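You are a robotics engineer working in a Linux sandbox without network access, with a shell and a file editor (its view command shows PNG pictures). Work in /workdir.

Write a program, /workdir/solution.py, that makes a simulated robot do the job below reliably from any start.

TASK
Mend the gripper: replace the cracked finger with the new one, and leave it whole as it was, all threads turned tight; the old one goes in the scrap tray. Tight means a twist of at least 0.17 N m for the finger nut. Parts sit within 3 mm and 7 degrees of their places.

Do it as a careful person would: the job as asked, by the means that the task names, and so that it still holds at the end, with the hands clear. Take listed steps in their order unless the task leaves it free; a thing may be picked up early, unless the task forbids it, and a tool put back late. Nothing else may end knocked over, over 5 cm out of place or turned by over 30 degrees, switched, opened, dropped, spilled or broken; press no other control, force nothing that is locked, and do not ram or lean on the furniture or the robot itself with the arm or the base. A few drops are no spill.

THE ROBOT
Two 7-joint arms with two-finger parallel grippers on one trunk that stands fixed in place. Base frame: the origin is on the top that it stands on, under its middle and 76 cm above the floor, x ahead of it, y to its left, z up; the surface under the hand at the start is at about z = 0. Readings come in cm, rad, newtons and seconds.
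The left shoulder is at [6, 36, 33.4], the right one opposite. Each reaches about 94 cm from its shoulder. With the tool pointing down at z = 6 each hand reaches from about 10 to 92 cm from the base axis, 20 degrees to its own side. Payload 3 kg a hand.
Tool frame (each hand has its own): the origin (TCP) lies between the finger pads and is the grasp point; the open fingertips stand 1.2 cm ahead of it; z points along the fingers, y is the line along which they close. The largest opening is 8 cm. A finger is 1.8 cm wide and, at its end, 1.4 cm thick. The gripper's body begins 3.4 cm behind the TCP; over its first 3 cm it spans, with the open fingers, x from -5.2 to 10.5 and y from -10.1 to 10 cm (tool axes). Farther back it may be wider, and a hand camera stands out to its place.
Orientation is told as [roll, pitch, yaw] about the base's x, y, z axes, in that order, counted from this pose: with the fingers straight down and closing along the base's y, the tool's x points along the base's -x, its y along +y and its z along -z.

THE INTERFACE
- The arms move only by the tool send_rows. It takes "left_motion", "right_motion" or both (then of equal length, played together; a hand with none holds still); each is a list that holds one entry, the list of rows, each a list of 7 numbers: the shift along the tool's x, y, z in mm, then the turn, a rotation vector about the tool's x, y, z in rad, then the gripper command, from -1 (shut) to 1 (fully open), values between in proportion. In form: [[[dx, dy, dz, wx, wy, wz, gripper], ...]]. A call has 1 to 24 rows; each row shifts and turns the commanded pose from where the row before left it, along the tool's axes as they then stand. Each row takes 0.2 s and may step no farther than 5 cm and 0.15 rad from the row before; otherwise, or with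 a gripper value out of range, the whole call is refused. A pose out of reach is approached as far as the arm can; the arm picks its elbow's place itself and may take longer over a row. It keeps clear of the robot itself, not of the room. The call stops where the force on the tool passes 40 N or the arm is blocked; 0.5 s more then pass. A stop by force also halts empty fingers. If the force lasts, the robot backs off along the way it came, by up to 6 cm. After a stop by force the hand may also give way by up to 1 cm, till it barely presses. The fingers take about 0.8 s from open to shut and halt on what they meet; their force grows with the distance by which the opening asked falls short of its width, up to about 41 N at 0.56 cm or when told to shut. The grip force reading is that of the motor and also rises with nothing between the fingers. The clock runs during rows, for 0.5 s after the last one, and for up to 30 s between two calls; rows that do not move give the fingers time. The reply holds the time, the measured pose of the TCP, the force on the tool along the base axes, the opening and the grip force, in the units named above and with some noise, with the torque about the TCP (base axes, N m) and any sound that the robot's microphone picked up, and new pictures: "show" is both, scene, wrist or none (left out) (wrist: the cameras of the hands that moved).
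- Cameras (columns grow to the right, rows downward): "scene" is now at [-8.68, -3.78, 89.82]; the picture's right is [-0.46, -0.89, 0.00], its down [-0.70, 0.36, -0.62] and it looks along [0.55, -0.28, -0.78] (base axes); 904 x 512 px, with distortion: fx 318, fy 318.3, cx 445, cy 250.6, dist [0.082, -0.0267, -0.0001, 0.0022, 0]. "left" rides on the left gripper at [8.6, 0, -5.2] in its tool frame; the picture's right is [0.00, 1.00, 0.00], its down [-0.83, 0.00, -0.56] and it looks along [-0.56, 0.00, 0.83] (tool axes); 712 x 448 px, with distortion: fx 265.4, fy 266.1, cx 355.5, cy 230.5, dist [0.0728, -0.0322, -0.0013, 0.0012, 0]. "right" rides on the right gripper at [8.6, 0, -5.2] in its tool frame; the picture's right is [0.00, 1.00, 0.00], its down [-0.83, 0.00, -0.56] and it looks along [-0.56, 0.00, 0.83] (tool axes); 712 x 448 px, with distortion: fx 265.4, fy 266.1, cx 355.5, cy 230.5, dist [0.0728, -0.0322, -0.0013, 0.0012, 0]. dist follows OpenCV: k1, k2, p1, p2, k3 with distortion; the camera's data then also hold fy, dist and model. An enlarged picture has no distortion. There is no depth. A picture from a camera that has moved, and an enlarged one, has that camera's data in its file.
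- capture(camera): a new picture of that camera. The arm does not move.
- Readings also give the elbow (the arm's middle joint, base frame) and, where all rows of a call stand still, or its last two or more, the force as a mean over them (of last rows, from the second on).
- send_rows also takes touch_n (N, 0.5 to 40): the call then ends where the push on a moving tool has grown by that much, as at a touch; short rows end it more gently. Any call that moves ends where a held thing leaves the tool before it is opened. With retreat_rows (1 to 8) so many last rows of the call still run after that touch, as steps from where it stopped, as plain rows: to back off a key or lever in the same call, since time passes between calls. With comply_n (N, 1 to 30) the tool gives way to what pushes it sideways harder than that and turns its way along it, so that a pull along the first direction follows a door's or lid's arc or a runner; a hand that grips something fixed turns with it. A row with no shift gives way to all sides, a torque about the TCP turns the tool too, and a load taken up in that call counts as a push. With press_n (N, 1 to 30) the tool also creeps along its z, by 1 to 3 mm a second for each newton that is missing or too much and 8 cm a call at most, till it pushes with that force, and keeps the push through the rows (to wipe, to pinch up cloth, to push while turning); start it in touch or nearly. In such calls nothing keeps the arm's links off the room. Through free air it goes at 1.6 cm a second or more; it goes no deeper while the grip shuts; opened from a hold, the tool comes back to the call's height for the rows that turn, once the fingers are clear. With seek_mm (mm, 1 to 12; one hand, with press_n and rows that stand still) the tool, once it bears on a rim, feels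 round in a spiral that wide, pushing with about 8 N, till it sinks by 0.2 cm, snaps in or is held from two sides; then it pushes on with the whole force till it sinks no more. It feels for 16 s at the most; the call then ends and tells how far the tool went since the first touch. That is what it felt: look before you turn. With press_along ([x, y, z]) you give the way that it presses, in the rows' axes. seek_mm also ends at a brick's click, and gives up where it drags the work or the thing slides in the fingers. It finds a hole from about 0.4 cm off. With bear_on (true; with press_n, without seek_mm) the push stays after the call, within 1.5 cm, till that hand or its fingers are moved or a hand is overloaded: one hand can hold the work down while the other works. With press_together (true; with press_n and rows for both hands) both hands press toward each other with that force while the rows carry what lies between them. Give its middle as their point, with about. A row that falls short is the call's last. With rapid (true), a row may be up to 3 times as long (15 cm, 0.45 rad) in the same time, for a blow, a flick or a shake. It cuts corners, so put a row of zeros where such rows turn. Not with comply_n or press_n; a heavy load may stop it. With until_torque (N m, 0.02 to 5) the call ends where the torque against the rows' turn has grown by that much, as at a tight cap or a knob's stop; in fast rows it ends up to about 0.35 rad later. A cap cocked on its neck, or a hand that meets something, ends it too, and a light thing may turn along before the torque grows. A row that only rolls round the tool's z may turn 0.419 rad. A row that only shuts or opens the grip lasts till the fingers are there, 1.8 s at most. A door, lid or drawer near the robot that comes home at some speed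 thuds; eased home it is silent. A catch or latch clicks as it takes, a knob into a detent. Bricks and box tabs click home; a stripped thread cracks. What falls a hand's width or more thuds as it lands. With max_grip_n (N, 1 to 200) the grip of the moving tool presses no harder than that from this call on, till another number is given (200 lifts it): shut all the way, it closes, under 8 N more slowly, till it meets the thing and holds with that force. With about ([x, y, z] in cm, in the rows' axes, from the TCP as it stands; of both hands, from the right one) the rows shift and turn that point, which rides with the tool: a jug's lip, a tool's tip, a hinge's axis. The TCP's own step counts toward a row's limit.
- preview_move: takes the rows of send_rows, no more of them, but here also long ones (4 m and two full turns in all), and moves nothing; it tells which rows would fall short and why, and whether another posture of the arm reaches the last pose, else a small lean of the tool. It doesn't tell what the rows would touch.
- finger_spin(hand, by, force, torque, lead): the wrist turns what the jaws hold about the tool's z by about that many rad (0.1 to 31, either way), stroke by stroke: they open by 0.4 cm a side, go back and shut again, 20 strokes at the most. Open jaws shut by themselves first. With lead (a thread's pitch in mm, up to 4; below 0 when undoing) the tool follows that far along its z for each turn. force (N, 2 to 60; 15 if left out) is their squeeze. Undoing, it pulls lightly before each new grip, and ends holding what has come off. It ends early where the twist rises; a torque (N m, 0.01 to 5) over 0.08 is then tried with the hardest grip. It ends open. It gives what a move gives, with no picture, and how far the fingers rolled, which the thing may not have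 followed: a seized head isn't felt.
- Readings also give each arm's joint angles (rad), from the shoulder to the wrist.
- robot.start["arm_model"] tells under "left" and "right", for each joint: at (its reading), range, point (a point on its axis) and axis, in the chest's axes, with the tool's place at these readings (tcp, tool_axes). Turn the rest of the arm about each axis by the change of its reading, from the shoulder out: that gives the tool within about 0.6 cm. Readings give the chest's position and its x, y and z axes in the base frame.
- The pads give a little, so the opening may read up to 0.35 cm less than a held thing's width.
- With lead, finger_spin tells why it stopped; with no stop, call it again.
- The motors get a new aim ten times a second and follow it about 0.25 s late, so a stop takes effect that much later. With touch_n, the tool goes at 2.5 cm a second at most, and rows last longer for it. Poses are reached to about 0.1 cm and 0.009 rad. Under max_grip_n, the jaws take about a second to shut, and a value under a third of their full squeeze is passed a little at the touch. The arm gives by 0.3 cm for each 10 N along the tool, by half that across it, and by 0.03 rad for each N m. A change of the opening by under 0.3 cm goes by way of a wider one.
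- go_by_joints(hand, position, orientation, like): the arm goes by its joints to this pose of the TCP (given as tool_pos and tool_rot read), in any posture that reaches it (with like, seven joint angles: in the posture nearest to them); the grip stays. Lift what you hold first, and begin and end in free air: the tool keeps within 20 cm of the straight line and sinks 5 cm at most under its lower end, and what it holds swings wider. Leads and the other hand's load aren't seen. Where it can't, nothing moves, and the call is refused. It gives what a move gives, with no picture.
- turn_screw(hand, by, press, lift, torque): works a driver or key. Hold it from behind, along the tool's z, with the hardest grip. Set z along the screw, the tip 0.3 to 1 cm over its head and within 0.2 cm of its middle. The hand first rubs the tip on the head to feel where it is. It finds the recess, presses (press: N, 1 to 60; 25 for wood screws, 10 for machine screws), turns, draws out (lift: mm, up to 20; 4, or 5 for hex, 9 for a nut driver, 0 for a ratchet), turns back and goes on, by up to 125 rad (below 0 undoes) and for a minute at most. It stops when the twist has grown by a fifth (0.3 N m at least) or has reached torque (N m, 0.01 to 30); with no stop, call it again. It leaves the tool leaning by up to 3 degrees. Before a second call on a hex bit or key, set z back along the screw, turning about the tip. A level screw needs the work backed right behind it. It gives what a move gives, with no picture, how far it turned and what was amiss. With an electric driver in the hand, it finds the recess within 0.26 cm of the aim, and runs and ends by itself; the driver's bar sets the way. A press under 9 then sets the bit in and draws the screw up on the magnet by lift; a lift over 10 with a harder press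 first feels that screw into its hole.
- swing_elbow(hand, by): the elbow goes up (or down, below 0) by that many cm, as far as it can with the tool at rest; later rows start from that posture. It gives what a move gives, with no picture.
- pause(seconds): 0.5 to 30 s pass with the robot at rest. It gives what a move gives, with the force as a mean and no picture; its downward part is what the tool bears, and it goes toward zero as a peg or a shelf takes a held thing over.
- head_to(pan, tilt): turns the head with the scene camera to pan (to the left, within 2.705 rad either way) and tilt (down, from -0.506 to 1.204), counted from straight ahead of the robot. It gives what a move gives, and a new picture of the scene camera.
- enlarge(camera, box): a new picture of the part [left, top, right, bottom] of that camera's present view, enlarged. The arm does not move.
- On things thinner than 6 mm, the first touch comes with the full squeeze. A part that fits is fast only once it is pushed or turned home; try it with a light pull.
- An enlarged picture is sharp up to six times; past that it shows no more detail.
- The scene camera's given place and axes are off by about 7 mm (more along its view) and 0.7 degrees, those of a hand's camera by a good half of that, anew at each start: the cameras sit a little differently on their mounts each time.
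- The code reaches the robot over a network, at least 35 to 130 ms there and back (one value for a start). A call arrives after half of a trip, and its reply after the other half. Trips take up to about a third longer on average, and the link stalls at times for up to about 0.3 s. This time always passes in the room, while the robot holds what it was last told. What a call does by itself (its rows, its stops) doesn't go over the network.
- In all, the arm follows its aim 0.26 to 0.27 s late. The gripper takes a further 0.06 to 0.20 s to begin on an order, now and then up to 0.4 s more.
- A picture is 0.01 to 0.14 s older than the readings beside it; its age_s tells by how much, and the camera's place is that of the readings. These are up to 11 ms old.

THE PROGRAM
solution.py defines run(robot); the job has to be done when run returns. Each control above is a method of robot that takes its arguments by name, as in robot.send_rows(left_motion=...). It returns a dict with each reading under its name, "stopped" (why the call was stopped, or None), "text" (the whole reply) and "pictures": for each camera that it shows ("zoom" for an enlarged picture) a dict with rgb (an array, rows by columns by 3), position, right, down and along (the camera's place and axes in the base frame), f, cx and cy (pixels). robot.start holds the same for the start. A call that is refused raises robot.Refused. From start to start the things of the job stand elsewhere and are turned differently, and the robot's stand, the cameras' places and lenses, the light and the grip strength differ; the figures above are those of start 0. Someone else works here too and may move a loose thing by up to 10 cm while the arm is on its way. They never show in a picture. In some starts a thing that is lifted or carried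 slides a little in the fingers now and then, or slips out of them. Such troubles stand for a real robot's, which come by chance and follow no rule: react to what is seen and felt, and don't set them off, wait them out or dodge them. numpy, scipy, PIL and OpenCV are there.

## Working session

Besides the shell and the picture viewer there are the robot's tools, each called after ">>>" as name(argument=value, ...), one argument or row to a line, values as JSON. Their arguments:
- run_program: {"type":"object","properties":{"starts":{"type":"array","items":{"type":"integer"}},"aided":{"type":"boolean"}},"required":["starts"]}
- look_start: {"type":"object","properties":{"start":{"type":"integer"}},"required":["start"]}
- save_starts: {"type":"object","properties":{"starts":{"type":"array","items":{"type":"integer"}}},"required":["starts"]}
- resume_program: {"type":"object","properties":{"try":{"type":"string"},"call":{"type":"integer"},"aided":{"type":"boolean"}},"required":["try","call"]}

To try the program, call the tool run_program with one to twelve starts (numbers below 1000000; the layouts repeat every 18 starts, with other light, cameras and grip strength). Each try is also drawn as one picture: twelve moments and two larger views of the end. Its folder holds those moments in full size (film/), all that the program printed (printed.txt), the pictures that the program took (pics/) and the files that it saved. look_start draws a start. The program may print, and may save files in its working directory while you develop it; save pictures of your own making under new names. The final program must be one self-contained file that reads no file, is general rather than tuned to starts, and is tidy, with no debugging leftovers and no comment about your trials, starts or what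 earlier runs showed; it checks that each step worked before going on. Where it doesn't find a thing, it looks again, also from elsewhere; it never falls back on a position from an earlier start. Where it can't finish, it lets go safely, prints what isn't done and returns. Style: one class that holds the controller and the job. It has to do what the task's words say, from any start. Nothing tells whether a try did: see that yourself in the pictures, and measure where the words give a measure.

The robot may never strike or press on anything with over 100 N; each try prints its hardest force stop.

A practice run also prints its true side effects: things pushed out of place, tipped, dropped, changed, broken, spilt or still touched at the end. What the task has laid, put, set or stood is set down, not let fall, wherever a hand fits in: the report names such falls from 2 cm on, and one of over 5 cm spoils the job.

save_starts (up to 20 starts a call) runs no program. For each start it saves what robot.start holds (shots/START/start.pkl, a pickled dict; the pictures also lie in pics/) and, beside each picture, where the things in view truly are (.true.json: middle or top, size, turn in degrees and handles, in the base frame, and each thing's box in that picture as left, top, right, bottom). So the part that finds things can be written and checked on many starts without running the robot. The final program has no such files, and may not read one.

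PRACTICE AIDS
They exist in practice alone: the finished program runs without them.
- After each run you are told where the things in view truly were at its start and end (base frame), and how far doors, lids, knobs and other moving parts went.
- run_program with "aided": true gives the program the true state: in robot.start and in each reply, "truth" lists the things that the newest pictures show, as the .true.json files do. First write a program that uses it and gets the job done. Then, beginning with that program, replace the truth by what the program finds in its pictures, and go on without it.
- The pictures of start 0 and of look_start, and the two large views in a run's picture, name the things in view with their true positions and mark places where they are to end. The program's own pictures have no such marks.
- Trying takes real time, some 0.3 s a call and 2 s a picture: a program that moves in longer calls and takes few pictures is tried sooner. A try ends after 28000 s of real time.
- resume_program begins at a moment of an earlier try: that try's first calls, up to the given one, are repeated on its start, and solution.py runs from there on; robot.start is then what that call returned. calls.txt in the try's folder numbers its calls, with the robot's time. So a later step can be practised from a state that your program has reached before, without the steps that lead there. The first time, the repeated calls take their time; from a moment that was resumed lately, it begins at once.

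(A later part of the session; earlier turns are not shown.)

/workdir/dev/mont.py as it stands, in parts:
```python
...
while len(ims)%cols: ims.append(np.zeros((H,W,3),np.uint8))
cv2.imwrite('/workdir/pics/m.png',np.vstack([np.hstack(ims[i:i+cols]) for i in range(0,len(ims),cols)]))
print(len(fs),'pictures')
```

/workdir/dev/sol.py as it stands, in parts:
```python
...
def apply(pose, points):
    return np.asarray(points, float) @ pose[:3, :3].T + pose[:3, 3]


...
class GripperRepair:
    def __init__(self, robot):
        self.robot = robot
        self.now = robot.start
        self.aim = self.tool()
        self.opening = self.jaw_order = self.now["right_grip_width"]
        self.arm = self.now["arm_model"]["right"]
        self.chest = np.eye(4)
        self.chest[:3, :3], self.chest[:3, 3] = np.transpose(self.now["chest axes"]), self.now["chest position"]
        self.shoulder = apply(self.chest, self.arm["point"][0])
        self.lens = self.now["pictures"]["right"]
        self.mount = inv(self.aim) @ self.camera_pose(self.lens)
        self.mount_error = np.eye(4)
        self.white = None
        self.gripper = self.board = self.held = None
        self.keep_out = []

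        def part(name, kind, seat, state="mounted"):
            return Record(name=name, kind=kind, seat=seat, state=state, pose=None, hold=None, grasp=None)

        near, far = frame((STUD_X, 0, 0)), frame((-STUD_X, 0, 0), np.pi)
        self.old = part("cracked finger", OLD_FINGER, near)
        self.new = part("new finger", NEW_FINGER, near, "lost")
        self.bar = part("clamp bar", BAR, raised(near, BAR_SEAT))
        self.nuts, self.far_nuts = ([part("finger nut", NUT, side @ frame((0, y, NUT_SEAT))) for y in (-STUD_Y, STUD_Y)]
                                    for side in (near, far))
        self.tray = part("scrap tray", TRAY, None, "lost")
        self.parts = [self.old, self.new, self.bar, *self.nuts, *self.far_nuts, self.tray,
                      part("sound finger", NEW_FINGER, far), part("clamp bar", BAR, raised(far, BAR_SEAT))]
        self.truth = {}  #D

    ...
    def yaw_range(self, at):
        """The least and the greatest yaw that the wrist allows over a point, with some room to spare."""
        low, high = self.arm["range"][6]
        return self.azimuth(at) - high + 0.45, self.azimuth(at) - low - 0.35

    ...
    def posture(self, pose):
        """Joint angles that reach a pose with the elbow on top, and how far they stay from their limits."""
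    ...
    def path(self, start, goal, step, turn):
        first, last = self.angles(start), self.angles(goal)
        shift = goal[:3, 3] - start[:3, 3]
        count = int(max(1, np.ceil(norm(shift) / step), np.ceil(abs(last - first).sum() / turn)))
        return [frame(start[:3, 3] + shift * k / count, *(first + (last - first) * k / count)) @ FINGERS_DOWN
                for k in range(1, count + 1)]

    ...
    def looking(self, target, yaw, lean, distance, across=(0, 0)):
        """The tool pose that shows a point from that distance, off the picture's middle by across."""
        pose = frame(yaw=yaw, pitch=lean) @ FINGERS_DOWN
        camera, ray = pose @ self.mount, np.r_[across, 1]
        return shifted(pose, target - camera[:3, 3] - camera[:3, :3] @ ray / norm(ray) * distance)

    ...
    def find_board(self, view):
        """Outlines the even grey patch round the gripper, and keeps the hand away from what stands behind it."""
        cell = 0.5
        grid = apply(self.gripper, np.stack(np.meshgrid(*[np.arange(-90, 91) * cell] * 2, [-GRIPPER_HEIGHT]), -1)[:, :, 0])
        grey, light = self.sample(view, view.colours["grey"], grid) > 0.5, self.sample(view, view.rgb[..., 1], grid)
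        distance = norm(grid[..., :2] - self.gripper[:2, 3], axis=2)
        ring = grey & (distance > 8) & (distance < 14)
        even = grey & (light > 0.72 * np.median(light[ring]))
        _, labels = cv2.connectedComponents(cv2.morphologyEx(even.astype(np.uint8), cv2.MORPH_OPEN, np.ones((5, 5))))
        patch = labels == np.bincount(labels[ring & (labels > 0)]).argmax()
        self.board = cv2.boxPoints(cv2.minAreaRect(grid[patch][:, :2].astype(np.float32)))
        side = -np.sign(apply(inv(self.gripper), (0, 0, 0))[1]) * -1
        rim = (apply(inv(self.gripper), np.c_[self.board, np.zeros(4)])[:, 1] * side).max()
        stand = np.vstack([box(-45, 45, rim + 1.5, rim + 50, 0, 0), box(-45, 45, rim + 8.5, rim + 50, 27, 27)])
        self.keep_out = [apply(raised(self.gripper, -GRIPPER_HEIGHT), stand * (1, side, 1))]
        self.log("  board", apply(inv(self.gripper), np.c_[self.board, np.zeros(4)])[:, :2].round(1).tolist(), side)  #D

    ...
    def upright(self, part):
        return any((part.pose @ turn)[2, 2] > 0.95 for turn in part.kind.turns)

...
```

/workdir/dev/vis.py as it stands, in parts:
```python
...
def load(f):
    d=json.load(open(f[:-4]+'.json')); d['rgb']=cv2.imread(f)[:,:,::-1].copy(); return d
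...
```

```bash
cd /workdir && sed -n 860,1290p dev/sol.py; cat dev/build.py
```

```text
            return change, [change @ self.gripper @ raised(part.seat, (inv(self.gripper) @ part.pose)[2, 3] - part.seat[2, 3])
                            @ nudge(own[:3], (0, 0, own[3])) for part, own in zip(shown, x[4:].reshape(-1, 4))]

        def model(x, _):
            change, found = poses(x)
            return placed(change, studs) + [(corners, None if part is self.old else colour) for part, pose in zip(shown, found)
                                            for corners, colour in placed(pose, part.kind.solids)]

        others = [s for p in self.parts if p.state in ("mounted", "loose") and not any(p is q for q in shown)
                  for s in placed(p.pose, p.kind.solids)]
        spread = np.r_[0.3, 0.3, 0.02, 0.02, np.ravel([self.play(p) * ((4, 4, 10, 2) if p is fresh else 1) for p in shown])]
        x = self.fit(views, model, spread, others, reaches=(20, 12, 6, 4))
        support = self.support(views, model(x, None), others)
        self.log("  inspect", side, x[:4].round(3), "support", round(support, 2), x[4:].round(2))  #D
        self.draw(views[1], model(x, None), "inspect")  #D
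        if support < 0.4 and fresh is None:
            raise RuntimeError("the gripper does not look as expected")
        change, found = poses(x)
        if support >= 0.4:
            self.place_gripper(change @ self.gripper)
            for part, pose in zip(shown, found):
                part.pose = pose
        if fresh is not None:
            support = self.support(views, placed(fresh.pose, fresh.kind.solids), self.solids([fresh]))
            self.log("   fresh", fresh.name, self.pp(inv(self.gripper @ fresh.seat) @ fresh.pose), round(support, 2))  #D
        return support > 0.45

    def find_tray(self, view):
        seen = self.sightings(view, self.tray, self.level())
        self.log("  tray", [(round(s, 2), self.pp(p)) for s, p in seen[:2]])  #D
        if seen and seen[0][0] > 0.7:
            self.tray.pose, self.tray.state = seen[0][1], "loose"
        return bool(seen) and seen[0][0] > 0.7

    def survey(self):
        """Finds the gripper, the board, the tray and the new finger."""
        self.find_board(self.find_gripper())
        self.calibrate()
        middle = self.board.mean(0)
        for x, y in (middle, *(self.board + middle) / 2):
            self.look_down(x, y, 48)
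            if self.find_tray(self.picture(np.c_[self.board, np.zeros(4)])):
                break
        else:
            raise RuntimeError("the scrap tray is nowhere to be seen")
        self.search(self.new)

    def measure_hold(self, part):
        """Looks how the part sits in the jaws, where it may have slid."""
        kind = part.kind
        view = self.picture(apply(self.tool() @ part.hold, corners_of(kind.solids)), 22)
        if part is self.old:
            return
        others, pivot = self.solids(), frame((0, 0, 0.4))
        cut = self.cutout(view, part, apply(view.tool @ part.hold, kind.middle),
                          1.4 * norm(corners_of(kind.solids) - kind.middle, axis=1).max())
        slides = [adjusted(part.hold, pivot, (x, 0, z, 0, turn, 0)) for x in np.linspace(-0.9, 0.9, 7)
                  for z in np.linspace(-0.3, 1.2, 6) for turn in np.linspace(-0.6, 0.6, 9)]
        best = (0, None)
        for guess in (part.hold, max(slides, key=lambda hold: self.likeness(cut, part, view.tool @ hold)[0])):
            x = self.fit([view], lambda x, _: placed(view.tool @ adjusted(guess, pivot, x), kind.solids),
                         [0.3, 0.1, 0.3, 0.02, 0.1, 0.03], others)
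            hold = adjusted(guess, pivot, x)
            support = self.support([view], placed(view.tool @ hold, kind.solids), others)
            self.log("   hold", part.name, self.pp(hold @ part.grasp.pose), "support", round(support, 2), "w", self.now["right_grip_width"])  #D
            if support > best[0] + 0.03:
                best = support, hold
            if support > 0.8:
                break
        if best[0] > 0.4:
            part.hold = best[1]
        self.draw(view, placed(view.tool @ part.hold, kind.solids), "hold")  #D

    # ------------------------------------------------------------ picking and placing

    def upright(self, part):
        return any((part.pose @ turn)[2, 2] > 0.95 for turn in part.kind.turns)

    def seats(self, part):
        """The poses in which a part can be put on its studs."""
        seat = raised(self.gripper @ part.seat, THREAD_LENGTH * (part.kind is NUT))
        return [(0, seat @ turn) for turn in part.kind.turns]

    def free_spots(self, part):
        """Poses on the board to set a part down in: away from its rim and from other things, near the work."""
        work, spots = apply(self.gripper, (STUD_X, 0, 0))[:2], []
        size = norm((corners_of(part.kind.solids) - part.kind.middle)[:, :2], axis=1).max()
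        shapes = [cv2.convexHull(corners[:, :2].astype(np.float32)) for corners, _ in self.solids([part])]
        for x in np.arange(-36, 36, 2.0):
            for y in np.arange(-24, 24, 2.0):
                at = apply(self.gripper, (x, y, -GRIPPER_HEIGHT))
                rim = cv2.pointPolygonTest(self.board, tuple(at[:2]), True) - size
                gap = min(-cv2.pointPolygonTest(shape, tuple(at[:2]), True) for shape in shapes) - size
                housing = -cv2.pointPolygonTest(shapes[0], tuple(at[:2]), True)
                if rim > 1 and gap > 2.5 and housing > 6:
                    spots.append((0.02 * norm(at[:2] - work) + 0.08 * max(0, 6 - rim) + 0.1 * max(0, 6 - gap)
                                  + 0.15 * max(0, 12.5 - housing), at))
        spots = sorted(spots, key=lambda spot: spot[0])[:24]
        return [(cost, self.resting(part.kind, part.kind.rests[0], at, yaw))
                for cost, at in spots for yaw in yaw_of(self.gripper) + np.arange(8) * np.pi / 4]

    def tray_spots(self, part):
        return [(0.3 * abs(y), self.resting(part.kind, part.kind.rests[0], apply(self.tray.pose, (0, y, TRAY_FLOOR)),
                                            yaw_of(self.tray.pose) + k * np.pi / 2))
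                for y in (0, -2, 2) for k in range(4)]

    def easiest(self, options, hold, opening, walls, yaw):
        """Of (cost, pose of the part), the one that suits the hand best with this hold, and what it costs."""
        ranked = []
        for cost, pose in options:
            tool = pose @ inv(hold)
            if tool[2, 2] < -0.4:
                ranked.append((cost + 0.08 * abs(self.angles(tool)[0] - yaw), np.arccos(min(1, -tool[2, 2])), pose))
        best = (np.inf, None)
        for cost, lean, pose in sorted(ranked, key=lambda r: r[0] + r[1]):
            if cost + lean >= best[0]:
                break
            best = min(best, (cost + self.strain(pose @ inv(hold), opening, walls), pose), key=lambda b: b[0])
        return best

    def plan(self, part, goals):
        """The best grasp that suits both the part as it lies and one of the goals, or None."""
        walls, best, yaw = self.walls([part]), (np.inf, None, None), self.angles(self.aim)[0]
        poses = [(0, part.pose @ turn) for turn in part.kind.turns]
        for grasp in sorted(part.kind.grasps, key=lambda g: g.cost):
            if 2 * grasp.cost < best[0]:
                cost, pose = self.easiest(poses, inv(grasp.pose), grasp.opening, walls, yaw)
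                if cost + grasp.cost < best[0]:
                    cost += grasp.cost + self.easiest(goals, inv(grasp.pose), grasp.opening, walls,
                                                      self.angles(pose @ grasp.pose)[0])[0]
                    best = min(best, (cost, grasp, pose), key=lambda b: b[0])
        if best[1] is not None:
            part.pose = best[2]
            self.log("  plan", part.name, round(best[0], 2), "grasp", self.pp(best[1].pose @ FINGERS_DOWN), "tool", self.pp(part.pose @ best[1].pose @ FINGERS_DOWN))  #D
        return best[1]

    def take(self, part, grasp):
        """Shuts the jaws on a part and checks that it is between them."""
        width = self.shut_jaws(part.kind.force)
        self.log("   shut", part.name, width, self.now["right_gripper_force"], self.now["right_ft_force"])  #D
        if abs(width - grasp.width + 0.05) > 0.35:
            self.open_jaws(grasp.opening)
            if part.state == "loose":
                part.state = "lost"
            raise RuntimeError(f"the jaws missed the {part.name}")
        part.state, part.grasp, part.hold, self.held = "held", grasp, inv(grasp.pose), part

    def pick(self, part, grasp):
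        self.travel(self.above(part.pose @ grasp.pose, 3, opening=grasp.opening), grasp.opening)
        mounted = part.state == "mounted"
        if not mounted:
            view = self.picture(apply(part.pose, corners_of(part.kind.solids)), 25)
            pose, support = self.refine([view], part, part.pose)
            if support < 0.45:
                part.state = "lost"
                raise RuntimeError(f"the {part.name} is no longer where it was")
            part.pose = pose
        if not self.approach(part.pose @ grasp.pose, tolerance=0.05 if mounted else 0.1):
            part.state = "mounted" if mounted else "lost"
            raise RuntimeError(f"the hand met something on its way to the {part.name}")
        self.take(part, grasp)
        if mounted and not self.move(raised(self.aim, STUD_TOP - part.seat[2, 3] + 0.5), step=0.3, touch_n=6):
            self.move(part.pose @ grasp.pose, step=0.3, touch_n=6)
            self.release(part, "mounted")
            raise RuntimeError(f"the {part.name} sticks on its studs")

    def release(self, part, state):
        """Opens the jaws and takes them up, clear of the part."""
        part.pose, part.state, self.held = self.tool() @ part.hold, state, None
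        self.open_jaws(part.grasp.opening)
        self.move(self.above(self.aim, 3), step=2)

    def carry(self, part, goals):
        """Takes the held part over the goal that suits its hold. Gives that goal, or None if there is none."""
        goal = None
        for _ in range(3):
            chosen = self.easiest(goals, part.hold, part.grasp.opening, self.walls(), self.angles(self.aim)[0])[1]
            if chosen is None:
                return None
            if goal is not None and np.allclose(chosen, goal):
                break
            goal = chosen
            self.travel(self.above(goal @ inv(part.hold), 3, 1.5))
            self.measure_hold(part)
        self.log("  carry", part.name, "goal", self.pp(goal), "tool", self.pp(goal @ inv(part.hold) @ FINGERS_DOWN))  #D
        return goal

    def set_down(self, part, goals):
        """Lowers the held part till the surface takes it."""
        goal = self.carry(part, goals)
        if goal is None:
            raise RuntimeError(f"there is no room to set the {part.name} down")
        tool = goal @ inv(part.hold)
        self.travel(self.above(tool, 3))
        if self.move(raised(tool, 0.7), step=0.5, touch_n=3):
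            self.move(raised(tool, -1.3), step=0.12, touch_n=2.5)
        height = self.tool()[2, 3] - tool[2, 3]
        self.log("   set down", part.name, round(height, 2), self.now["right_ft_force"])  #D
        if not -1.15 < height < (1.6 if part is self.old else 0.8):
            self.move(self.above(self.aim, 3))
            raise RuntimeError(f"the {part.name} found no footing")
        self.release(part, "loose")
        part.pose = raised(part.pose, goal[2, 3] - part.pose[2, 3])
        view = self.picture(apply(part.pose, corners_of(part.kind.solids)), 25)
        if part is not self.old:
            pose, support = self.refine([view], part, part.pose)
            part.pose, part.state = (pose, "loose") if support > 0.45 else (part.pose, "lost")

    def slide_on(self, part):
        """Puts the held part on its studs, trying slightly other places where it does not go on."""
        for attempt, (x, y) in enumerate(((0, 0), (0, 0), (0.1, 0), (-0.1, 0), (0, 0.1), (0, -0.1), (0.12, 0.12), (-0.12, -0.12))):
            goal = self.carry(part, self.seats(part))
            if goal is None:
                break
            tool = shifted(goal, self.gripper[:3, :3] @ (x, y, 0)) @ inv(part.hold)
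            depth = self.gripper[2, 3] + STUD_TOP - apply(goal, corners_of(part.kind.solids))[:, 2].min()
            self.travel(self.above(tool, 3))
            if self.approach(raised(tool, depth + 0.25), apply(part.hold, part.kind.middle) * (part.kind is not NEW_FINGER)
                             + part.hold[:3, 3] * (part.kind is NEW_FINGER), 0.03):
                for _ in range(4):
                    self.move(raised(self.aim, tool[2, 3] - 0.3 - self.tool()[2, 3]), step=0.15, touch_n=4)
                    left = self.tool()[2, 3] - tool[2, 3]
                    self.log("   slide_on", part.name, attempt, "left", round(left, 2), "of", round(depth, 2), self.now["right_ft_force"], (self.tool() - tool)[:2, 3].round(2))  #D
                    if left < 0.2 or left > depth - 0.3:
                        break
                if left < min(0.5, depth - 0.3):
                    self.release(part, "mounted")
                    part.pose = raised(self.gripper @ part.seat, THREAD_LENGTH * (part.kind is NUT))
                    return
            self.move(raised(self.aim, depth + 1), step=0.5)
        self.set_down(part, self.free_spots(part))
        self.inspect()
        raise RuntimeError(f"the {part.name} does not go on its studs")

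    # ------------------------------------------------------------ the nuts

    def hand_to_nut(self, nut, yaw):
        """Brings the open jaws down round the head of a mounted nut."""
        nut.pose = frame(nut.pose[:3, 3], yaw)
        tool = nut.pose @ NUT.grasps[0].pose
        self.travel(self.above(tool, 3, opening=NUT_OPENING), NUT_OPENING)
        if not self.approach(tool):
            raise RuntimeError("the hand met something on its way to a nut")
        return tool

    def grip_nut(self, force):
        if abs(self.shut_jaws(force) - NUT.grasps[0].width) > 0.25:
            self.open_jaws(NUT_OPENING)
            raise RuntimeError("the jaws missed a nut")

    def regrip(self, angle, tool):
        """Opens, rolls back and centres the jaws on the nut again."""
        self.opening = self.jaw_order = NUT_OPENING
        self.move()
        self.roll(angle)
        error = tool[:3, 3] - self.tool()[:3, 3]
        if norm(error) > 0.1:
            self.move(shifted(self.aim, 0.6 * error))

    def unscrew(self, nut):
        """Undoes a nut stroke by stroke, and ends holding it."""
        low, high = self.yaw_range(nut.pose[:3, 3])
        tool, lead = self.hand_to_nut(nut, low), (high - low) / (2 * np.pi) * THREAD_PITCH
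        rise = (inv(self.gripper) @ nut.pose)[2, 3] - NUT_SEAT
        for stroke in range(16):
            self.grip_nut(200 if stroke in (0, 12) else NUT.force)
            self.roll(low - high, -lead)
            self.log("   stroke", stroke, (self.tool() - tool)[:3, 3].round(2), self.now["right_ft_force"], self.now["right_ft_torque"], self.now["right_grip_width"])  #D
            if rise + lead < THREAD_LENGTH + 0.05:
                tool = raised(tool, lead)
            rise += lead
            if rise > THREAD_LENGTH and self.move(raised(self.aim, 1.0), step=0.25, touch_n=4):
                nut.state, nut.grasp, nut.hold, self.held = "held", NUT.grasps[0], inv(NUT.grasps[0].pose), nut
                return
            self.regrip(high - low, tool)
        raise RuntimeError("a nut does not come off")

    def run_down(self, nut):
        """Turns a nut down with a light grip till it bears on the clamp bar."""
        low, high = self.yaw_range(nut.pose[:3, 3])
        tool, seat = self.hand_to_nut(nut, high), (self.gripper @ nut.seat @ NUT.grasps[0].pose)[2, 3]
        for stroke in range(14):
            self.grip_nut(20)
            free = self.roll(high - low, 0.1, until_torque=0.1)
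            turned = high - self.angles(self.tool())[0]
            self.log("   stroke", stroke, round(turned, 2), (self.tool() - tool)[:3, 3].round(2), self.now["right_ft_force"], self.now["right_ft_torque"], self.now["right_grip_width"])  #D
            tool = raised(tool, -min(turned / (2 * np.pi) * THREAD_PITCH, tool[2, 3] - seat))
            if not free and turned < 1.2 and tool[2, 3] < seat + 0.2:
                break
            self.regrip(-turned, tool)
        self.open_jaws(NUT_OPENING)
        self.move(self.above(self.aim, 3))
        nut.pose = self.gripper @ nut.seat
        if not self.inspect(fresh=nut) or (inv(self.gripper) @ nut.pose)[2, 3] > NUT_SEAT + 0.15:
            raise RuntimeError("a nut has not gone down its thread")

    def tighten(self, nut):
        """Turns a nut on in short steps till the twist that it resists with is well over the one asked for."""
        tool = self.hand_to_nut(nut, np.mean(self.yaw_range(nut.pose[:3, 3])) + 0.8)
        for force in (TIGHTENING_GRIP, TIGHTENING_GRIP, 200, 200):
            self.grip_nut(force)
            twists = []
            for _ in range(16):
                self.roll(0.08)
                twists.append(self.now["right_ft_torque"][2])
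            twist = np.convolve(twists, np.ones(3) / 3, "valid").max()
            self.log("   tighten", force, self.now["right_gripper_force"], round(twist, 2), twists, self.now["right_ft_force"])  #D
            if twist > 1.4 * TIGHT and np.mean(twists[8:]) > TIGHT:
                self.open_jaws(NUT_OPENING)
                self.move(self.above(self.aim, 3))
                return
            self.regrip(-16 * 0.08, tool)
        raise RuntimeError("a nut does not come tight")

    # ------------------------------------------------------------ the job

    def take_off(self, part):
        """Takes a part off the gripper and sets it down: the cracked finger in the tray, all else on the board."""
        spots = self.tray_spots if part is self.old else self.free_spots
        if part.state == "lost":
            self.search(part)
        if part.state == "mounted":
            self.inspect()
            if part.kind is NUT:
                self.unscrew(part)
            else:
                grasp = self.plan(part, spots(part))
                if grasp is None:
                    raise RuntimeError(f"the hand cannot get at the {part.name}")
                self.pick(part, grasp)
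        if part.state == "held":
            self.set_down(part, spots(part))
        if part.state == "lost":
            self.search(part)

    def put_on(self, part):
        """Fetches a part, by way of a free spot if it lies awkwardly, and puts it on its studs."""
        if part.state == "loose":
            self.inspect()
        for _ in range(4):
            if part.state == "lost":
                self.search(part)
            if part.state != "loose":
                break
            grasp = self.plan(part, self.seats(part))
            if grasp is not None:
                self.pick(part, grasp)
                break
            grasp = self.plan(part, self.free_spots(part))
            if grasp is None:
                raise RuntimeError(f"the hand cannot get at the {part.name}")
            self.pick(part, grasp)
            self.set_down(part, self.free_spots(part))
        if part.state == "held":
            self.slide_on(part)
        if part.state != "mounted" or not self.inspect(fresh=part):
            part.state = "lost"
            raise RuntimeError(f"the {part.name} is not on its studs")

    def fasten(self):
        for side, nuts in ((1, self.nuts), (-1, self.far_nuts)):
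            self.inspect(side)
            for nut in nuts:
                self.tighten(nut)

    def make_room(self):
        """Takes the left hand out of the way and gives the right arm an upright elbow."""
        start, park = self.tool("left"), self.shoulder * (1, -1, 1) + (39, -6, 9)
        shift = start[:3, :3].T @ (park - start[:3, 3])
        lift = start[:3, :3].T @ (0, 0, max(0, park[2] - start[2, 3]))
        rows = []
        for leg in (lift, shift - lift):
            count = int(norm(leg) // 4) + 1
            rows += [[*map(float, leg * 10 / count), 0, 0, 0, 1]] * count
        self.now = self.robot.send_rows(left_motion=[rows])
        if self.now["stopped"]:
            raise RuntimeError("the left arm was stopped on its way")
        self.move(raised(self.aim, max(0, 40 - self.aim[2, 3])))
        self.go_by_joints(self.aim)

    def back_off(self):
        """Gets the hand up into free air after a step has failed."""
        if not self.held and self.jaw_order == 0:
            self.open_jaws(min(8, self.now["right_grip_width"] + 1))
        self.move(self.above(self.aim, 1), step=1, touch_n=10)

    def run(self):
        steps = [("move the left arm aside", self.make_room), ("find the gripper, the tray and the new finger", self.survey)]
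        steps += [(f"take off the {part.name}", self.take_off, part) for part in (*self.nuts, self.bar, self.old)]
        steps += [(f"put on the {part.name}", self.put_on, part) for part in (self.new, self.bar)]
        for nut in self.nuts:
            steps += [("put on a finger nut", self.put_on, nut), ("screw it down", self.run_down, nut)]
        steps += [("tighten the nuts", self.fasten)]
        failures = 0
        while steps and failures < 5:
            name, step, *arguments = steps[0]
            self.log("STEP", name)  #D
            try:
                if failures:
                    self.back_off()
                step(*arguments)
                steps, failures = steps[1:], 0
            except (RuntimeError, self.robot.Refused) as trouble:
                print(f"While trying to {name}: {trouble}.")
                self.log("TROUBLE", name, trouble)  #D
                failures += 1
        self.withdraw()
        print("Not done: " + "; ".join(step[0] for step in steps) + "." if steps else "The gripper is mended.")

    def withdraw(self):
        """Sets down whatever the hand still holds and takes the hand clear."""
        for _ in range(3):
            try:
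                self.back_off()
                if self.held:
                    self.set_down(self.held, self.free_spots(self.held))
                self.move(self.above(self.aim, 0, room=12))
                if self.gripper is not None: self.look_down(*self.gripper[:2, 3], 45); self.picture()  #D
                return
            except (RuntimeError, self.robot.Refused) as trouble:
                print(f"While taking the hand clear: {trouble}.")


def run(robot):
    GripperRepair(robot).run()
import sys
src=open('/workdir/dev/sol.py').read()
if len(sys.argv)>1 and sys.argv[1]=='final':
    src=''.join(l for l in src.splitlines(True) if not l.rstrip().endswith('#D'))
open('/workdir/solution.py','w').write(src)
compile(src,'solution.py','exec'); print(len(src.splitlines()),'lines')
```

```bash
cd /workdir && mkdir -p /tmp/w && cat > /tmp/w/t.py <<'E'
import sys,pickle,os
os.chdir('/tmp/w'); sys.path.insert(0,'/workdir/dev')
import numpy as np, sol
from sol import *
class R: pass
r=R(); r.start=pickle.load(open('/workdir/shots/0/start.pkl','rb'))
print(r.start.keys())
print(r.start['arm_model']['right'])
print({k:(v if k!='rgb' else v.shape) for k,v in r.start['pictures']['right'].items()})
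g=GripperRepair(r)
print(g.mount, g.shoulder)
print(g.posture(g.aim))
print(np.arcsin(-g.mount[0,2]))
p=g.looking(np.array([53,-28,0.]), 0.2, np.arcsin(-g.mount[0,2]), 52); print(p, (p@g.mount)); print(g.posture(p))
print(g.yaw_range([52,-25,0]))
E
python3 /tmp/w/t.py
```

```text
dict_keys(['stopped', 'text', 't', 'left_tool_pos', 'left_tool_rot', 'left_ft_force', 'left_ft_torque', 'left_grip_width', 'left_gripper_force', 'left_joint angles', 'left_elbow', 'right_tool_pos', 'right_tool_rot', 'right_ft_force', 'right_ft_torque', 'right_grip_width', 'right_gripper_force', 'right_joint angles', 'right_elbow', 'chest position', 'chest axes', 'head pan, tilt', 'pictures', 'arm_model'])
{'at': [-0.16232, -0.74857, 0.06807, 2.77822, 0.05166, 1.11143, -0.13526], 'range': [[-2.86234, 2.86234], [-1.72788, 1.72788], [-2.86234, 2.86234], [0.10472, 3.03687], [-2.86234, 2.86234], [-0.57596, 3.12414], [-3.64774, 2.07694]], 'point': [[6.0, -36.0, 0.0], [6.0, -36.0, 0.0], [-15.22, -32.53, 23.16], [-9.18, -32.95, 28.76], [28.6, -37.66, 19.11], [28.6, -37.66, 19.11], [37.32, -38.84, 8.41]], 'axis': [[0.0, 0.0, 1.0], [0.1615, 0.9869, 0.0], [-0.6716, 0.1099, 0.7327], [0.112, 0.9926, -0.0463], [0.8881, -0.1209, -0.4435], [0.1349, 0.9909, 0.0], [-0.0001, 0.0, -1.0]], 'slides': [False, False, False, False, False, False, False], 'tcp': [37.32, -38.84, -1.59], 'tool_axes': [[-1.0, 0.0, 0.0001], [0.0, 1.0, 0.0], [-0.0001, 0.0, -1.0]]}
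{'position': array([ 28.63, -38.77,  36.96]), 'right': array([-0.001,  1.   , -0.001]), 'down': array([0.827, 0.001, 0.562]), 'along': array([ 0.562, -0.001, -0.827]), 'f': 265.4, 'cx': 355.5, 'cy': 230.5, 'fy': 266.1, 'dist': array([ 0.073, -0.032, -0.001,  0.001,  0.   ]), 'model': 'radial', 'age_s': 0.031, 'rgb': (448, 712, 3)}
[[ 0.001 -0.827 -0.562  8.69 ]
 [ 1.     0.001 -0.001  0.06 ]
 [ 0.001 -0.562  0.827 -5.15 ]
 [ 0.     0.     0.     1.   ]] [  6.01 -36.01  33.41]
(array([-0.09 , -0.747,  0.   ,  2.779,  0.   ,  1.109, -0.09 ]), np.float64(0.25771101411027164))
0.5971273322797995
[[ -0.81   -0.199  -0.551  57.208]
 [ -0.164   0.98   -0.112 -27.164]
 [  0.562   0.     -0.827  42.855]
 [  0.      0.      0.      1.   ]] [[ -0.2     0.98    0.     52.991]
 [  0.98    0.2    -0.001 -27.957]
 [ -0.001  -0.     -1.     52.   ]
 [  0.      0.      0.      1.   ]]
(array([ 0.177,  0.297, -0.   ,  1.391, -0.014,  2.05 , -0.025]), np.float64(0.8411413899623064))
(np.float64(-1.3919625421041844), np.float64(3.532717457895816))
```

```bash
cd /workdir && python3 - <<'E'
s=open('dev/sol.py').read()
s=s.replace("side = -np.sign(apply(inv(self.gripper), (0, 0, 0))[1]) * -1","side = np.sign(inv(self.gripper)[1, 3])")
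s=s.replace('''    def upright(self, part):
        return any((part.pose @ turn)[2, 2] > 0.95 for turn in part.kind.turns)

''','')
open('dev/sol.py','w').write(s)
E
python3 dev/build.py
```

```text
1281 lines
```

>>> run_program(
  starts=[0],
  aided=true,
)

```text
start 0: the program ran to its end; ended at 5 s after 9 calls; force stops 0; side effects: none; picture: runs/015_start0/film.png
truly, at the start (base frame, cm): new finger middle [65.5, -36.0, 4.1], turned -168.0 degrees; clamp bar middle [57.5, -21.1, 11.1], turned 45.0 degrees; new finger middle [49.1, -29.3, 12.9], turned -135.0 degrees; clamp bar middle [47.9, -30.6, 11.1], turned 45.0 degrees; finger nut middle [59.1, -22.6, 13.3], turned 45.0 degrees; finger nut middle [55.9, -19.4, 13.3], turned 45.0 degrees; finger nut middle [49.5, -32.2, 13.3], turned 45.0 degrees; finger nut middle [46.2, -29.0, 13.3], turned 45.0 degrees; cracked finger middle [56.2, -22.3, 12.9], turned 45.0 degrees; scrap tray top [39.6, -41.7, 1.3], turned 45.0 degrees; scrap tray middle [39.6, -41.7, 2.4], turned 45.0 degrees; gripper middle [52.7, -25.8, 6.9], turned 45.0 degrees; gripper leaflet middle [27.4, -4.4, 13.3], turned 30.0 degrees; gripper service board middle [54.8, -27.9, 0.5], turned 45.0 degrees; toy eggplant middle [68.9, 15.5, 1.6], turned 54.0 degrees; small screwdriver middle [54.2, 23.9, 0.7], turned 92.0 degrees
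truly, at the end (base frame, cm): new finger middle [65.5, -36.0, 4.1], turned -168.0 degrees; clamp bar middle [57.5, -21.1, 11.1], turned 45.0 degrees; new finger middle [49.1, -29.3, 12.9], turned -135.0 degrees; clamp bar middle [47.9, -30.6, 11.1], turned 45.0 degrees; finger nut middle [59.1, -22.6, 13.3], turned 45.0 degrees; finger nut middle [55.9, -19.4, 13.3], turned 45.0 degrees; finger nut middle [49.5, -32.2, 13.3], turned 45.0 degrees; finger nut middle [46.2, -29.0, 13.3], turned 45.0 degrees; cracked finger middle [56.2, -22.3, 12.9], turned 45.0 degrees; scrap tray top [39.6, -41.7, 1.3], turned 45.0 degrees; scrap tray middle [39.6, -41.7, 2.4], turned 45.0 degrees; gripper middle [52.7, -25.8, 6.9], turned 45.0 degrees; gripper service board middle [54.8, -27.9, 0.5], turned 45.0 degrees; flat wooden bar middle [45.5, 28.6, 0.8], turned 72.0 degrees; small play cup middle [36.1, 39.9, 3.0], turned 45.0 degrees; marker middle [39.9, 24.5, 0.9], turned 128.0 degrees
While trying to move the left arm aside: 1.002 is not a number from -1 to 1.
While trying to move the left arm aside: 1.002 is not a number from -1 to 1.
While trying to move the left arm aside: 1.002 is not a number from -1 to 1.
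While trying to move the left arm aside: 1.002 is not a number from -1 to 1.
While trying to move the left arm aside: 1.002 is not a number from -1 to 1.
While taking the hand clear: 1.002 is not a number from -1 to 1.
While taking the hand clear: 1.002 is not a number from -1 to 1.
While taking the hand clear: 1.002 is not a number from -1 to 1.
Not done: move the left arm aside; find the gripper, the tray and the new finger; take off the finger nut; take off the finger nut; take off the clamp bar; take off the cracked finger; put on the new finger; put on the clamp bar; put on a finger nut; screw it down; put on a finger nut; screw it down; tighten the nuts.
```

```bash
cd /workdir && python3 - <<'E'
s=open('dev/sol.py').read()
s=s.replace('''self.opening = self.jaw_order = self.now["right_grip_width"]''','''self.opening = self.jaw_order = 8''')
open('dev/sol.py','w').write(s)
E
python3 dev/build.py
```

```text
1281 lines
```

>>> run_program(
  starts=[0],
  aided=true,
)

```text
start 0: the program ran to its end; ended at 349 s after 202 calls; force stops 0; side effects: grip strap0 is still touched; picture: runs/016_start0/film.png
truly, at the start (base frame, cm): new finger middle [65.5, -36.0, 4.1], turned -168.0 degrees; clamp bar middle [57.5, -21.1, 11.1], turned 45.0 degrees; new finger middle [49.1, -29.3, 12.9], turned -135.0 degrees; clamp bar middle [47.9, -30.6, 11.1], turned 45.0 degrees; finger nut middle [59.1, -22.6, 13.3], turned 45.0 degrees; finger nut middle [55.9, -19.4, 13.3], turned 45.0 degrees; finger nut middle [49.5, -32.2, 13.3], turned 45.0 degrees; finger nut middle [46.2, -29.0, 13.3], turned 45.0 degrees; cracked finger middle [56.2, -22.3, 12.9], turned 45.0 degrees; scrap tray top [39.6, -41.7, 1.3], turned 45.0 degrees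; scrap tray middle [39.6, -41.7, 2.4], turned 45.0 degrees; gripper middle [52.7, -25.8, 6.9], turned 45.0 degrees; gripper leaflet middle [27.4, -4.4, 13.3], turned 30.0 degrees; gripper service board middle [54.8, -27.9, 0.5], turned 45.0 degrees; toy eggplant middle [68.9, 15.5, 1.6], turned 54.0 degrees; small screwdriver middle [54.2, 23.9, 0.7], turned 92.0 degrees
truly, at the end (base frame, cm): new finger middle [65.4, -36.0, 4.1], turned -168.0 degrees; clamp bar middle [69.6, -25.5, 17.1], turned 46.0 degrees; new finger middle [49.1, -29.3, 12.9], turned -134.0 degrees; clamp bar middle [47.9, -30.6, 11.1], turned 46.0 degrees; finger nut middle [74.1, -18.6, 2.5], turned -33.0 degrees; finger nut middle [68.1, -10.2, 2.5], turned -39.0 degrees; finger nut middle [49.5, -32.2, 13.3], turned 46.0 degrees; finger nut middle [46.2, -29.0, 13.3], turned 46.0 degrees; cracked finger middle [56.1, -22.1, 12.9], turned 46.0 degrees; scrap tray top [39.6, -41.7, 1.3], turned 45.0 degrees; gripper middle [52.6, -25.7, 6.9], turned 46.0 degrees; gripper service board middle [54.8, -27.9, 0.5], turned 45.0 degrees; scrap tray middle [39.6, -41.7, 2.4], turned 45.0 degrees; flat wooden bar middle [45.5, 28.6, 0.8], turned 72.0 degrees; small play cup middle [36.1, 39.9, 3.0], turned 45.0 degrees; marker middle [39.9, 24.5, 0.9], turned 128.0 degrees
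While trying to take off the clamp bar: there is no room to set the clamp bar down.
While trying to take off the clamp bar: there is no room to set the clamp bar down.
While trying to take off the clamp bar: there is no room to set the clamp bar down.
While trying to take off the clamp bar: there is no room to set the clamp bar down.
While trying to take off the clamp bar: there is no room to set the clamp bar down.
While taking the hand clear: there is no room to set the clamp bar down.
While taking the hand clear: there is no room to set the clamp bar down.
While taking the hand clear: there is no room to set the clamp bar down.
Not done: take off the clamp bar; take off the cracked finger; put on the new finger; put on the clamp bar; put on a finger nut; screw it down; put on a finger nut; screw it down; tighten the nuts.
```

```bash
cd /workdir; cat runs/016_start0/log.txt | cut -c1-260; ls runs/016_start0
```

```text
    0.0 STEP move the left arm aside
    5.3 STEP find the gripper, the tray and the new finger
    8.7       TRUE new finger (65.5, -36.0, 4.1, -168.0, 0)
    8.7       TRUE new finger (49.1, -29.3, 12.9, -135.0, 0)
    8.7       TRUE clamp bar (57.5, -21.1, 11.1, 45.0, 0)
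    8.7       TRUE clamp bar (47.9, -30.6, 11.1, 45.0, 0)
    8.7       TRUE finger nut (59.1, -22.6, 13.3, 45.0, 0)
    8.7       TRUE finger nut (55.9, -19.4, 13.3, 45.0, 0)
    8.7       TRUE finger nut (49.5, -32.2, 13.3, 45.0, 0)
    8.7       TRUE finger nut (46.2, -29.0, 13.3, 45.0, 0)
    8.7       TRUE cracked finger (56.2, -22.3, 12.9, 45.0, 0)
    8.7       TRUE gripper (52.7, -25.8, 6.9, 45.0, 0)
    8.7   spot_gripper 0.79 [ 52.28 -25.51   9.7   45.     0.     0.  ]
    9.9   gripper [ 52.47 -25.5   10.07  44.71   0.     0.  ] 0.72
    9.9   board [[-28.0, 11.0], [-28.0, -17.0], [27.5, -17.0], [27.5, 11.0]] 1.0
   14.3       TRUE scrap tray (39.6, -41.7, 2.4, 45.0, 0)
   23.3       TRUE gripper leaflet (27.4, -4.4, 13.3, 30.0, 0)
   37.7 calibrated 6 [-0.36  -0.18   0.45  -0.008  0.001 -0.001] [ 52.63 -25.78   9.66  45.03   0.     0.  ] 0.7 [ 0.   -0.    0.   -0.   -0.08  0.    0.    0.    0.    0.    0.    0.    0.   -0.   -0.    0.    0.   -0.    0.03  0.    0.    0.    0.01  0.  ]
   48.3   tray [(np.float64(0.95), array([ 39.74, -41.41,   0.86,  45.  ,   0.  ,   0.  ]))]
   51.4   search new finger [(np.float64(0.88), array([  63.9 ,  -36.48,    0.86, -167.29,    0.  ,    0.  ])), (np.float64(0.74), array([  63.12,  -35.13,    4.21, -156.88,    0.  , -110.48])), (np.float64(0.69), array([ 63.02, -35.25,   2.47, 167.29,  45.08,
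   60.2    refine new finger [  63.07  -36.54    2.43 -168.24   48.65  179.76] moved [-0.4  -0.17  0.14  0.02 -0.06 -0.01] support 0.39
   60.2    refine new finger [  63.64  -36.39    0.84 -168.     -0.14    0.14] moved [-0.59 -0.14 -0.02 -0.    0.    0.03] support 0.97
   60.2    refine new finger [  63.64  -36.39    0.84 -168.     -0.14    0.14] moved [-0.09 -0.08 -0.02 -0.    0.   -0.01] support 0.97
   60.2    refine new finger [  63.99  -37.86    3.92 -168.06   -0.47  124.23] moved [-0.23  0.11 -0.78 -0.24 -0.05 -0.05] support 0.37
   60.2 STEP take off the finger nut
   72.6   inspect 1 [ 0.02   0.011 -0.031  0.001] support 0.77 [ 0.    0.    0.   -0.   -0.01 -0.07 -0.02 -0.    0.   -0.    0.01 -0.    0.    0.   -0.02  0.  ]
   81.7    approach 5 [ 0.07  0.03 -0.01] q3 0.08
   85.9    stroke 0 [ 0.07 -0.01  0.09] [5.3, 1.4, 0.5] [-0.06, 0.12, -0.01] 2.26
   95.1    stroke 1 [0.08 0.01 0.1 ] [3.6, -2.1, -0.5] [-0.03, 0.03, 0.03] 2.29
  104.2    stroke 2 [-0.   -0.01  0.13] [-0.3, -2.3, 2.0] [0.0, 0.02, 0.01] 2.27
  113.5    stroke 3 [-0.02  0.01  0.09] [1.4, 0.7, 0.4] [-0.01, 0.0, -0.03] 2.29
  122.0    stroke 4 [-0.02  0.    0.08] [1.1, -0.3, 0.3] [0.02, -0.01, -0.01] 2.26
  130.8    stroke 5 [-0.08 -0.01  0.11] [-2.8, 0.7, 0.5] [0.04, 0.0, 0.03] 2.31
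  140.6    stroke 6 [-0.01  0.    0.04] [0.1, 1.6, 0.0] [-0.03, 0.01, -0.01] 2.31
  149.2    stroke 7 [-0.1  -0.02  0.05] [-2.2, 2.5, -1.4] [0.03, -0.04, -0.04] 2.29
  158.0    stroke 8 [-0.04 -0.02  0.04] [-3.2, 1.1, 0.8] [-0.04, 0.0, 0.02] 2.31
  159.1    .. stopped in row 3 (right hand): the force on the tool changed by as much as was asked; the commanded pose now l [] [-1.7, 0.0, -1.4]
  168.3    stroke 9 [0.05 0.01 0.09] [-2.1, -0.8, 0.2] [0.0, 0.08, 0.0] 2.28
  173.9       TRUE finger nut (73.9, -18.8, 11.0, -33.0, 0)
  173.9    hold finger nut [-0.48 -0.09  0.34  0.49  7.05 -3.3 ] support 0.51 w 2.28
  173.9    hold finger nut [ -0.27  -0.03   1.77   0.15 -27.18   0.39] support 0.32 w 2.28
  173.9   carry finger nut goal [  73.84  -18.66    0.83 -179.91    0.      0.  ] tool [  74.36  -18.77    4.1  -179.01   -7.01   -3.38]
  182.2    .. stopped in row 11 (right hand): the force on the tool changed by as much as was asked; the commanded pose now  [] [0.2, 0.4, 0.2]
  182.2    set down finger nut -0.16 [0.2, 0.4, 0.2]
  186.1       TRUE finger nut (74.1, -18.6, 2.5, -33.0, 0)
  186.1    refine finger nut [ 74.06 -18.52   0.82 172.76   0.4   -0.06] moved [ 0.12  0.12 -0.01 -0.    0.   -0.12] support 0.96
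  186.1 STEP take off the finger nut
  196.9   inspect 1 [-0.027  0.097 -0.007 -0.002] support 0.8 [-0.    0.    0.   -0.    0.01 -0.07  0.01  0.01  0.    0.   -0.    0.  ]
  204.2    approach 3 [ 0.01 -0.03  0.04] q3 0.384
  208.6    stroke 0 [0.06 0.1  0.06] [2.6, -0.2, -0.6] [-0.1, -0.21, -0.02] 2.25
  217.4    stroke 1 [-0.02  0.06  0.09] [-0.8, -0.9, 3.0] [0.07, -0.02, -0.03] 2.33
  226.2    stroke 2 [-0.01  0.06  0.16] [1.6, 3.6, 0.0] [-0.2, -0.09, 0.03] 2.3
  234.8    stroke 3 [-0.08  0.05  0.05] [-0.6, 0.2, 0.4] [-0.03, -0.1, 0.01] 2.3
  244.3    stroke 4 [-0.08  0.04  0.02] [-1.8, 2.8, -3.7] [-0.11, -0.11, 0.02] 2.3
  253.7    stroke 5 [-0.13  0.03 -0.02] [-4.0, 2.2, 0.6] [-0.17, -0.04, 0.02] 2.28
  262.3    stroke 6 [-0.11  0.    0.04] [-2.6, 2.5, -0.2] [-0.04, 0.04, 0.03] 2.28
  270.9    stroke 7 [-0.13  0.01  0.02] [-3.3, 1.6, 0.0] [0.04, 0.05, 0.0] 2.28
  279.9    stroke 8 [-0.11  0.03  0.11] [-5.2, 1.1, 3.0] [0.06, 0.08, 0.03] 2.29
  289.2    stroke 9 [-0.06  0.02  0.07] [-1.9, -1.4, 0.4] [0.0, 0.02, 0.03] 2.26
  290.6    POSTURE [-0.831, 0.478, 1.155, 2.271, -0.642, 0.78, -2.854]
  298.9       TRUE finger nut (68.2, -10.5, 11.0, -37.0, 0)
  298.9    hold finger nut [ 0.11  0.07  0.01 -1.09  0.61  0.38] support 0.41 w 2.26
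  298.9    hold finger nut [ -0.79   0.1    1.84  -0.22 -18.67   1.09] support 0.29 w 2.26
  298.9   carry finger nut goal [ 68.11 -10.16   0.82 179.95   0.     0.  ] tool [ 68.01 -10.09   3.83 178.85  -0.6    0.39]
  306.3    .. stopped in row 8 (right hand): the force on the tool changed by as much as was asked; the commanded pose now l [] [-0.5, -0.1, 0.7]
  306.3    set down finger nut -0.0 [-0.5, -0.1, 0.7]
  310.0       TRUE finger nut (68.1, -10.2, 2.5, -39.0, 0)
  310.0    refine finger nut [ 68.02 -10.17   0.82 174.26   0.05   0.15] moved [-0.08  0.08 -0.   -0.    0.   -0.09] support 0.93
  310.0 STEP take off the clamp bar
  320.1   inspect 1 [ 0.039  0.162 -0.042  0.019] support 0.87 [ 0.    0.   -0.    0.    0.02 -0.08  0.   -0.  ]
  320.1   plan clamp bar 2.69 grasp [ 0.21  0.    1.63  0.   11.46  0.  ] tool [ 57.48 -20.65  12.01  45.89  11.46  -0.  ]
  331.6    approach 4 [ 0.01 -0.03  0.06] q3 -0.115
  333.6    shut clamp bar 6.52 25.0 [-0.4, 0.4, 0.7]
  340.3       TRUE clamp bar (69.7, -25.4, 10.2, 46.0, 0)
  340.3    hold clamp bar [ 0.11  0.08 -0.14  0.25  0.85  0.01] support 0.96 w 6.52
  340.3 TROUBLE take off the clamp bar there is no room to set the clamp bar down
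  340.3 STEP take off the clamp bar
  341.6 TROUBLE take off the clamp bar there is no room to set the clamp bar down
  341.6 STEP take off the clamp bar
  342.8 TROUBLE take off the clamp bar there is no room to set the clamp bar down
  342.8 STEP take off the clamp bar
  343.9 TROUBLE take off the clamp bar there is no room to set the clamp bar down
  343.9 STEP take off the clamp bar
  345.1 TROUBLE take off the clamp bar there is no room to set the clamp bar down
calls.txt
d00009.9_gripper.jpg
d00060.2_refine.jpg
d00072.6_inspect.jpg
d00173.9_hold.jpg
d00186.1_refine.jpg
d00196.9_inspect.jpg
d00298.9_hold.jpg
d00310.0_refine.jpg
d00320.1_inspect.jpg
d00340.3_hold.jpg
film
film.png
log.txt
pics
printed.txt
solution.py
```

```bash
cd /workdir && cat > dev/mj.py <<'E'
import sys,glob,cv2,numpy as np,os
# mj.py cols width file-globs...
cols,w=int(sys.argv[1]),int(sys.argv[2])
fs=[f for p in sys.argv[3:] for f in sorted(glob.glob(p))]
ims=[]
for f in fs:
    im=cv2.imread(f); s=min(w/im.shape[1], w*0.8/im.shape[0]); im=cv2.resize(im,None,fx=s,fy=s,interpolation=cv2.INTER_AREA)
    c=np.zeros((int(w*0.8)+1,w+1,3),np.uint8); c[:im.shape[0],:im.shape[1]]=im
    cv2.putText(c,'/'.join(f.split('/')[-2:])[-42:],(3,14),0,0.45,(0,0,0),3); cv2.putText(c,'/'.join(f.split('/')[-2:])[-42:],(3,14),0,0.45,(0,255,255),1)
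    ims.append(c)
while len(ims)%cols: ims.append(np.zeros_like(ims[0]))
cv2.imwrite('/workdir/pics/m.png',np.vstack([np.hstack(ims[i:i+cols]) for i in range(0,len(ims),cols)]))
print(len(fs))
E
python3 dev/mj.py 3 600 'runs/016_start0/d*hold.jpg' 'runs/016_start0/d*inspect.jpg'
```

```text
6
```

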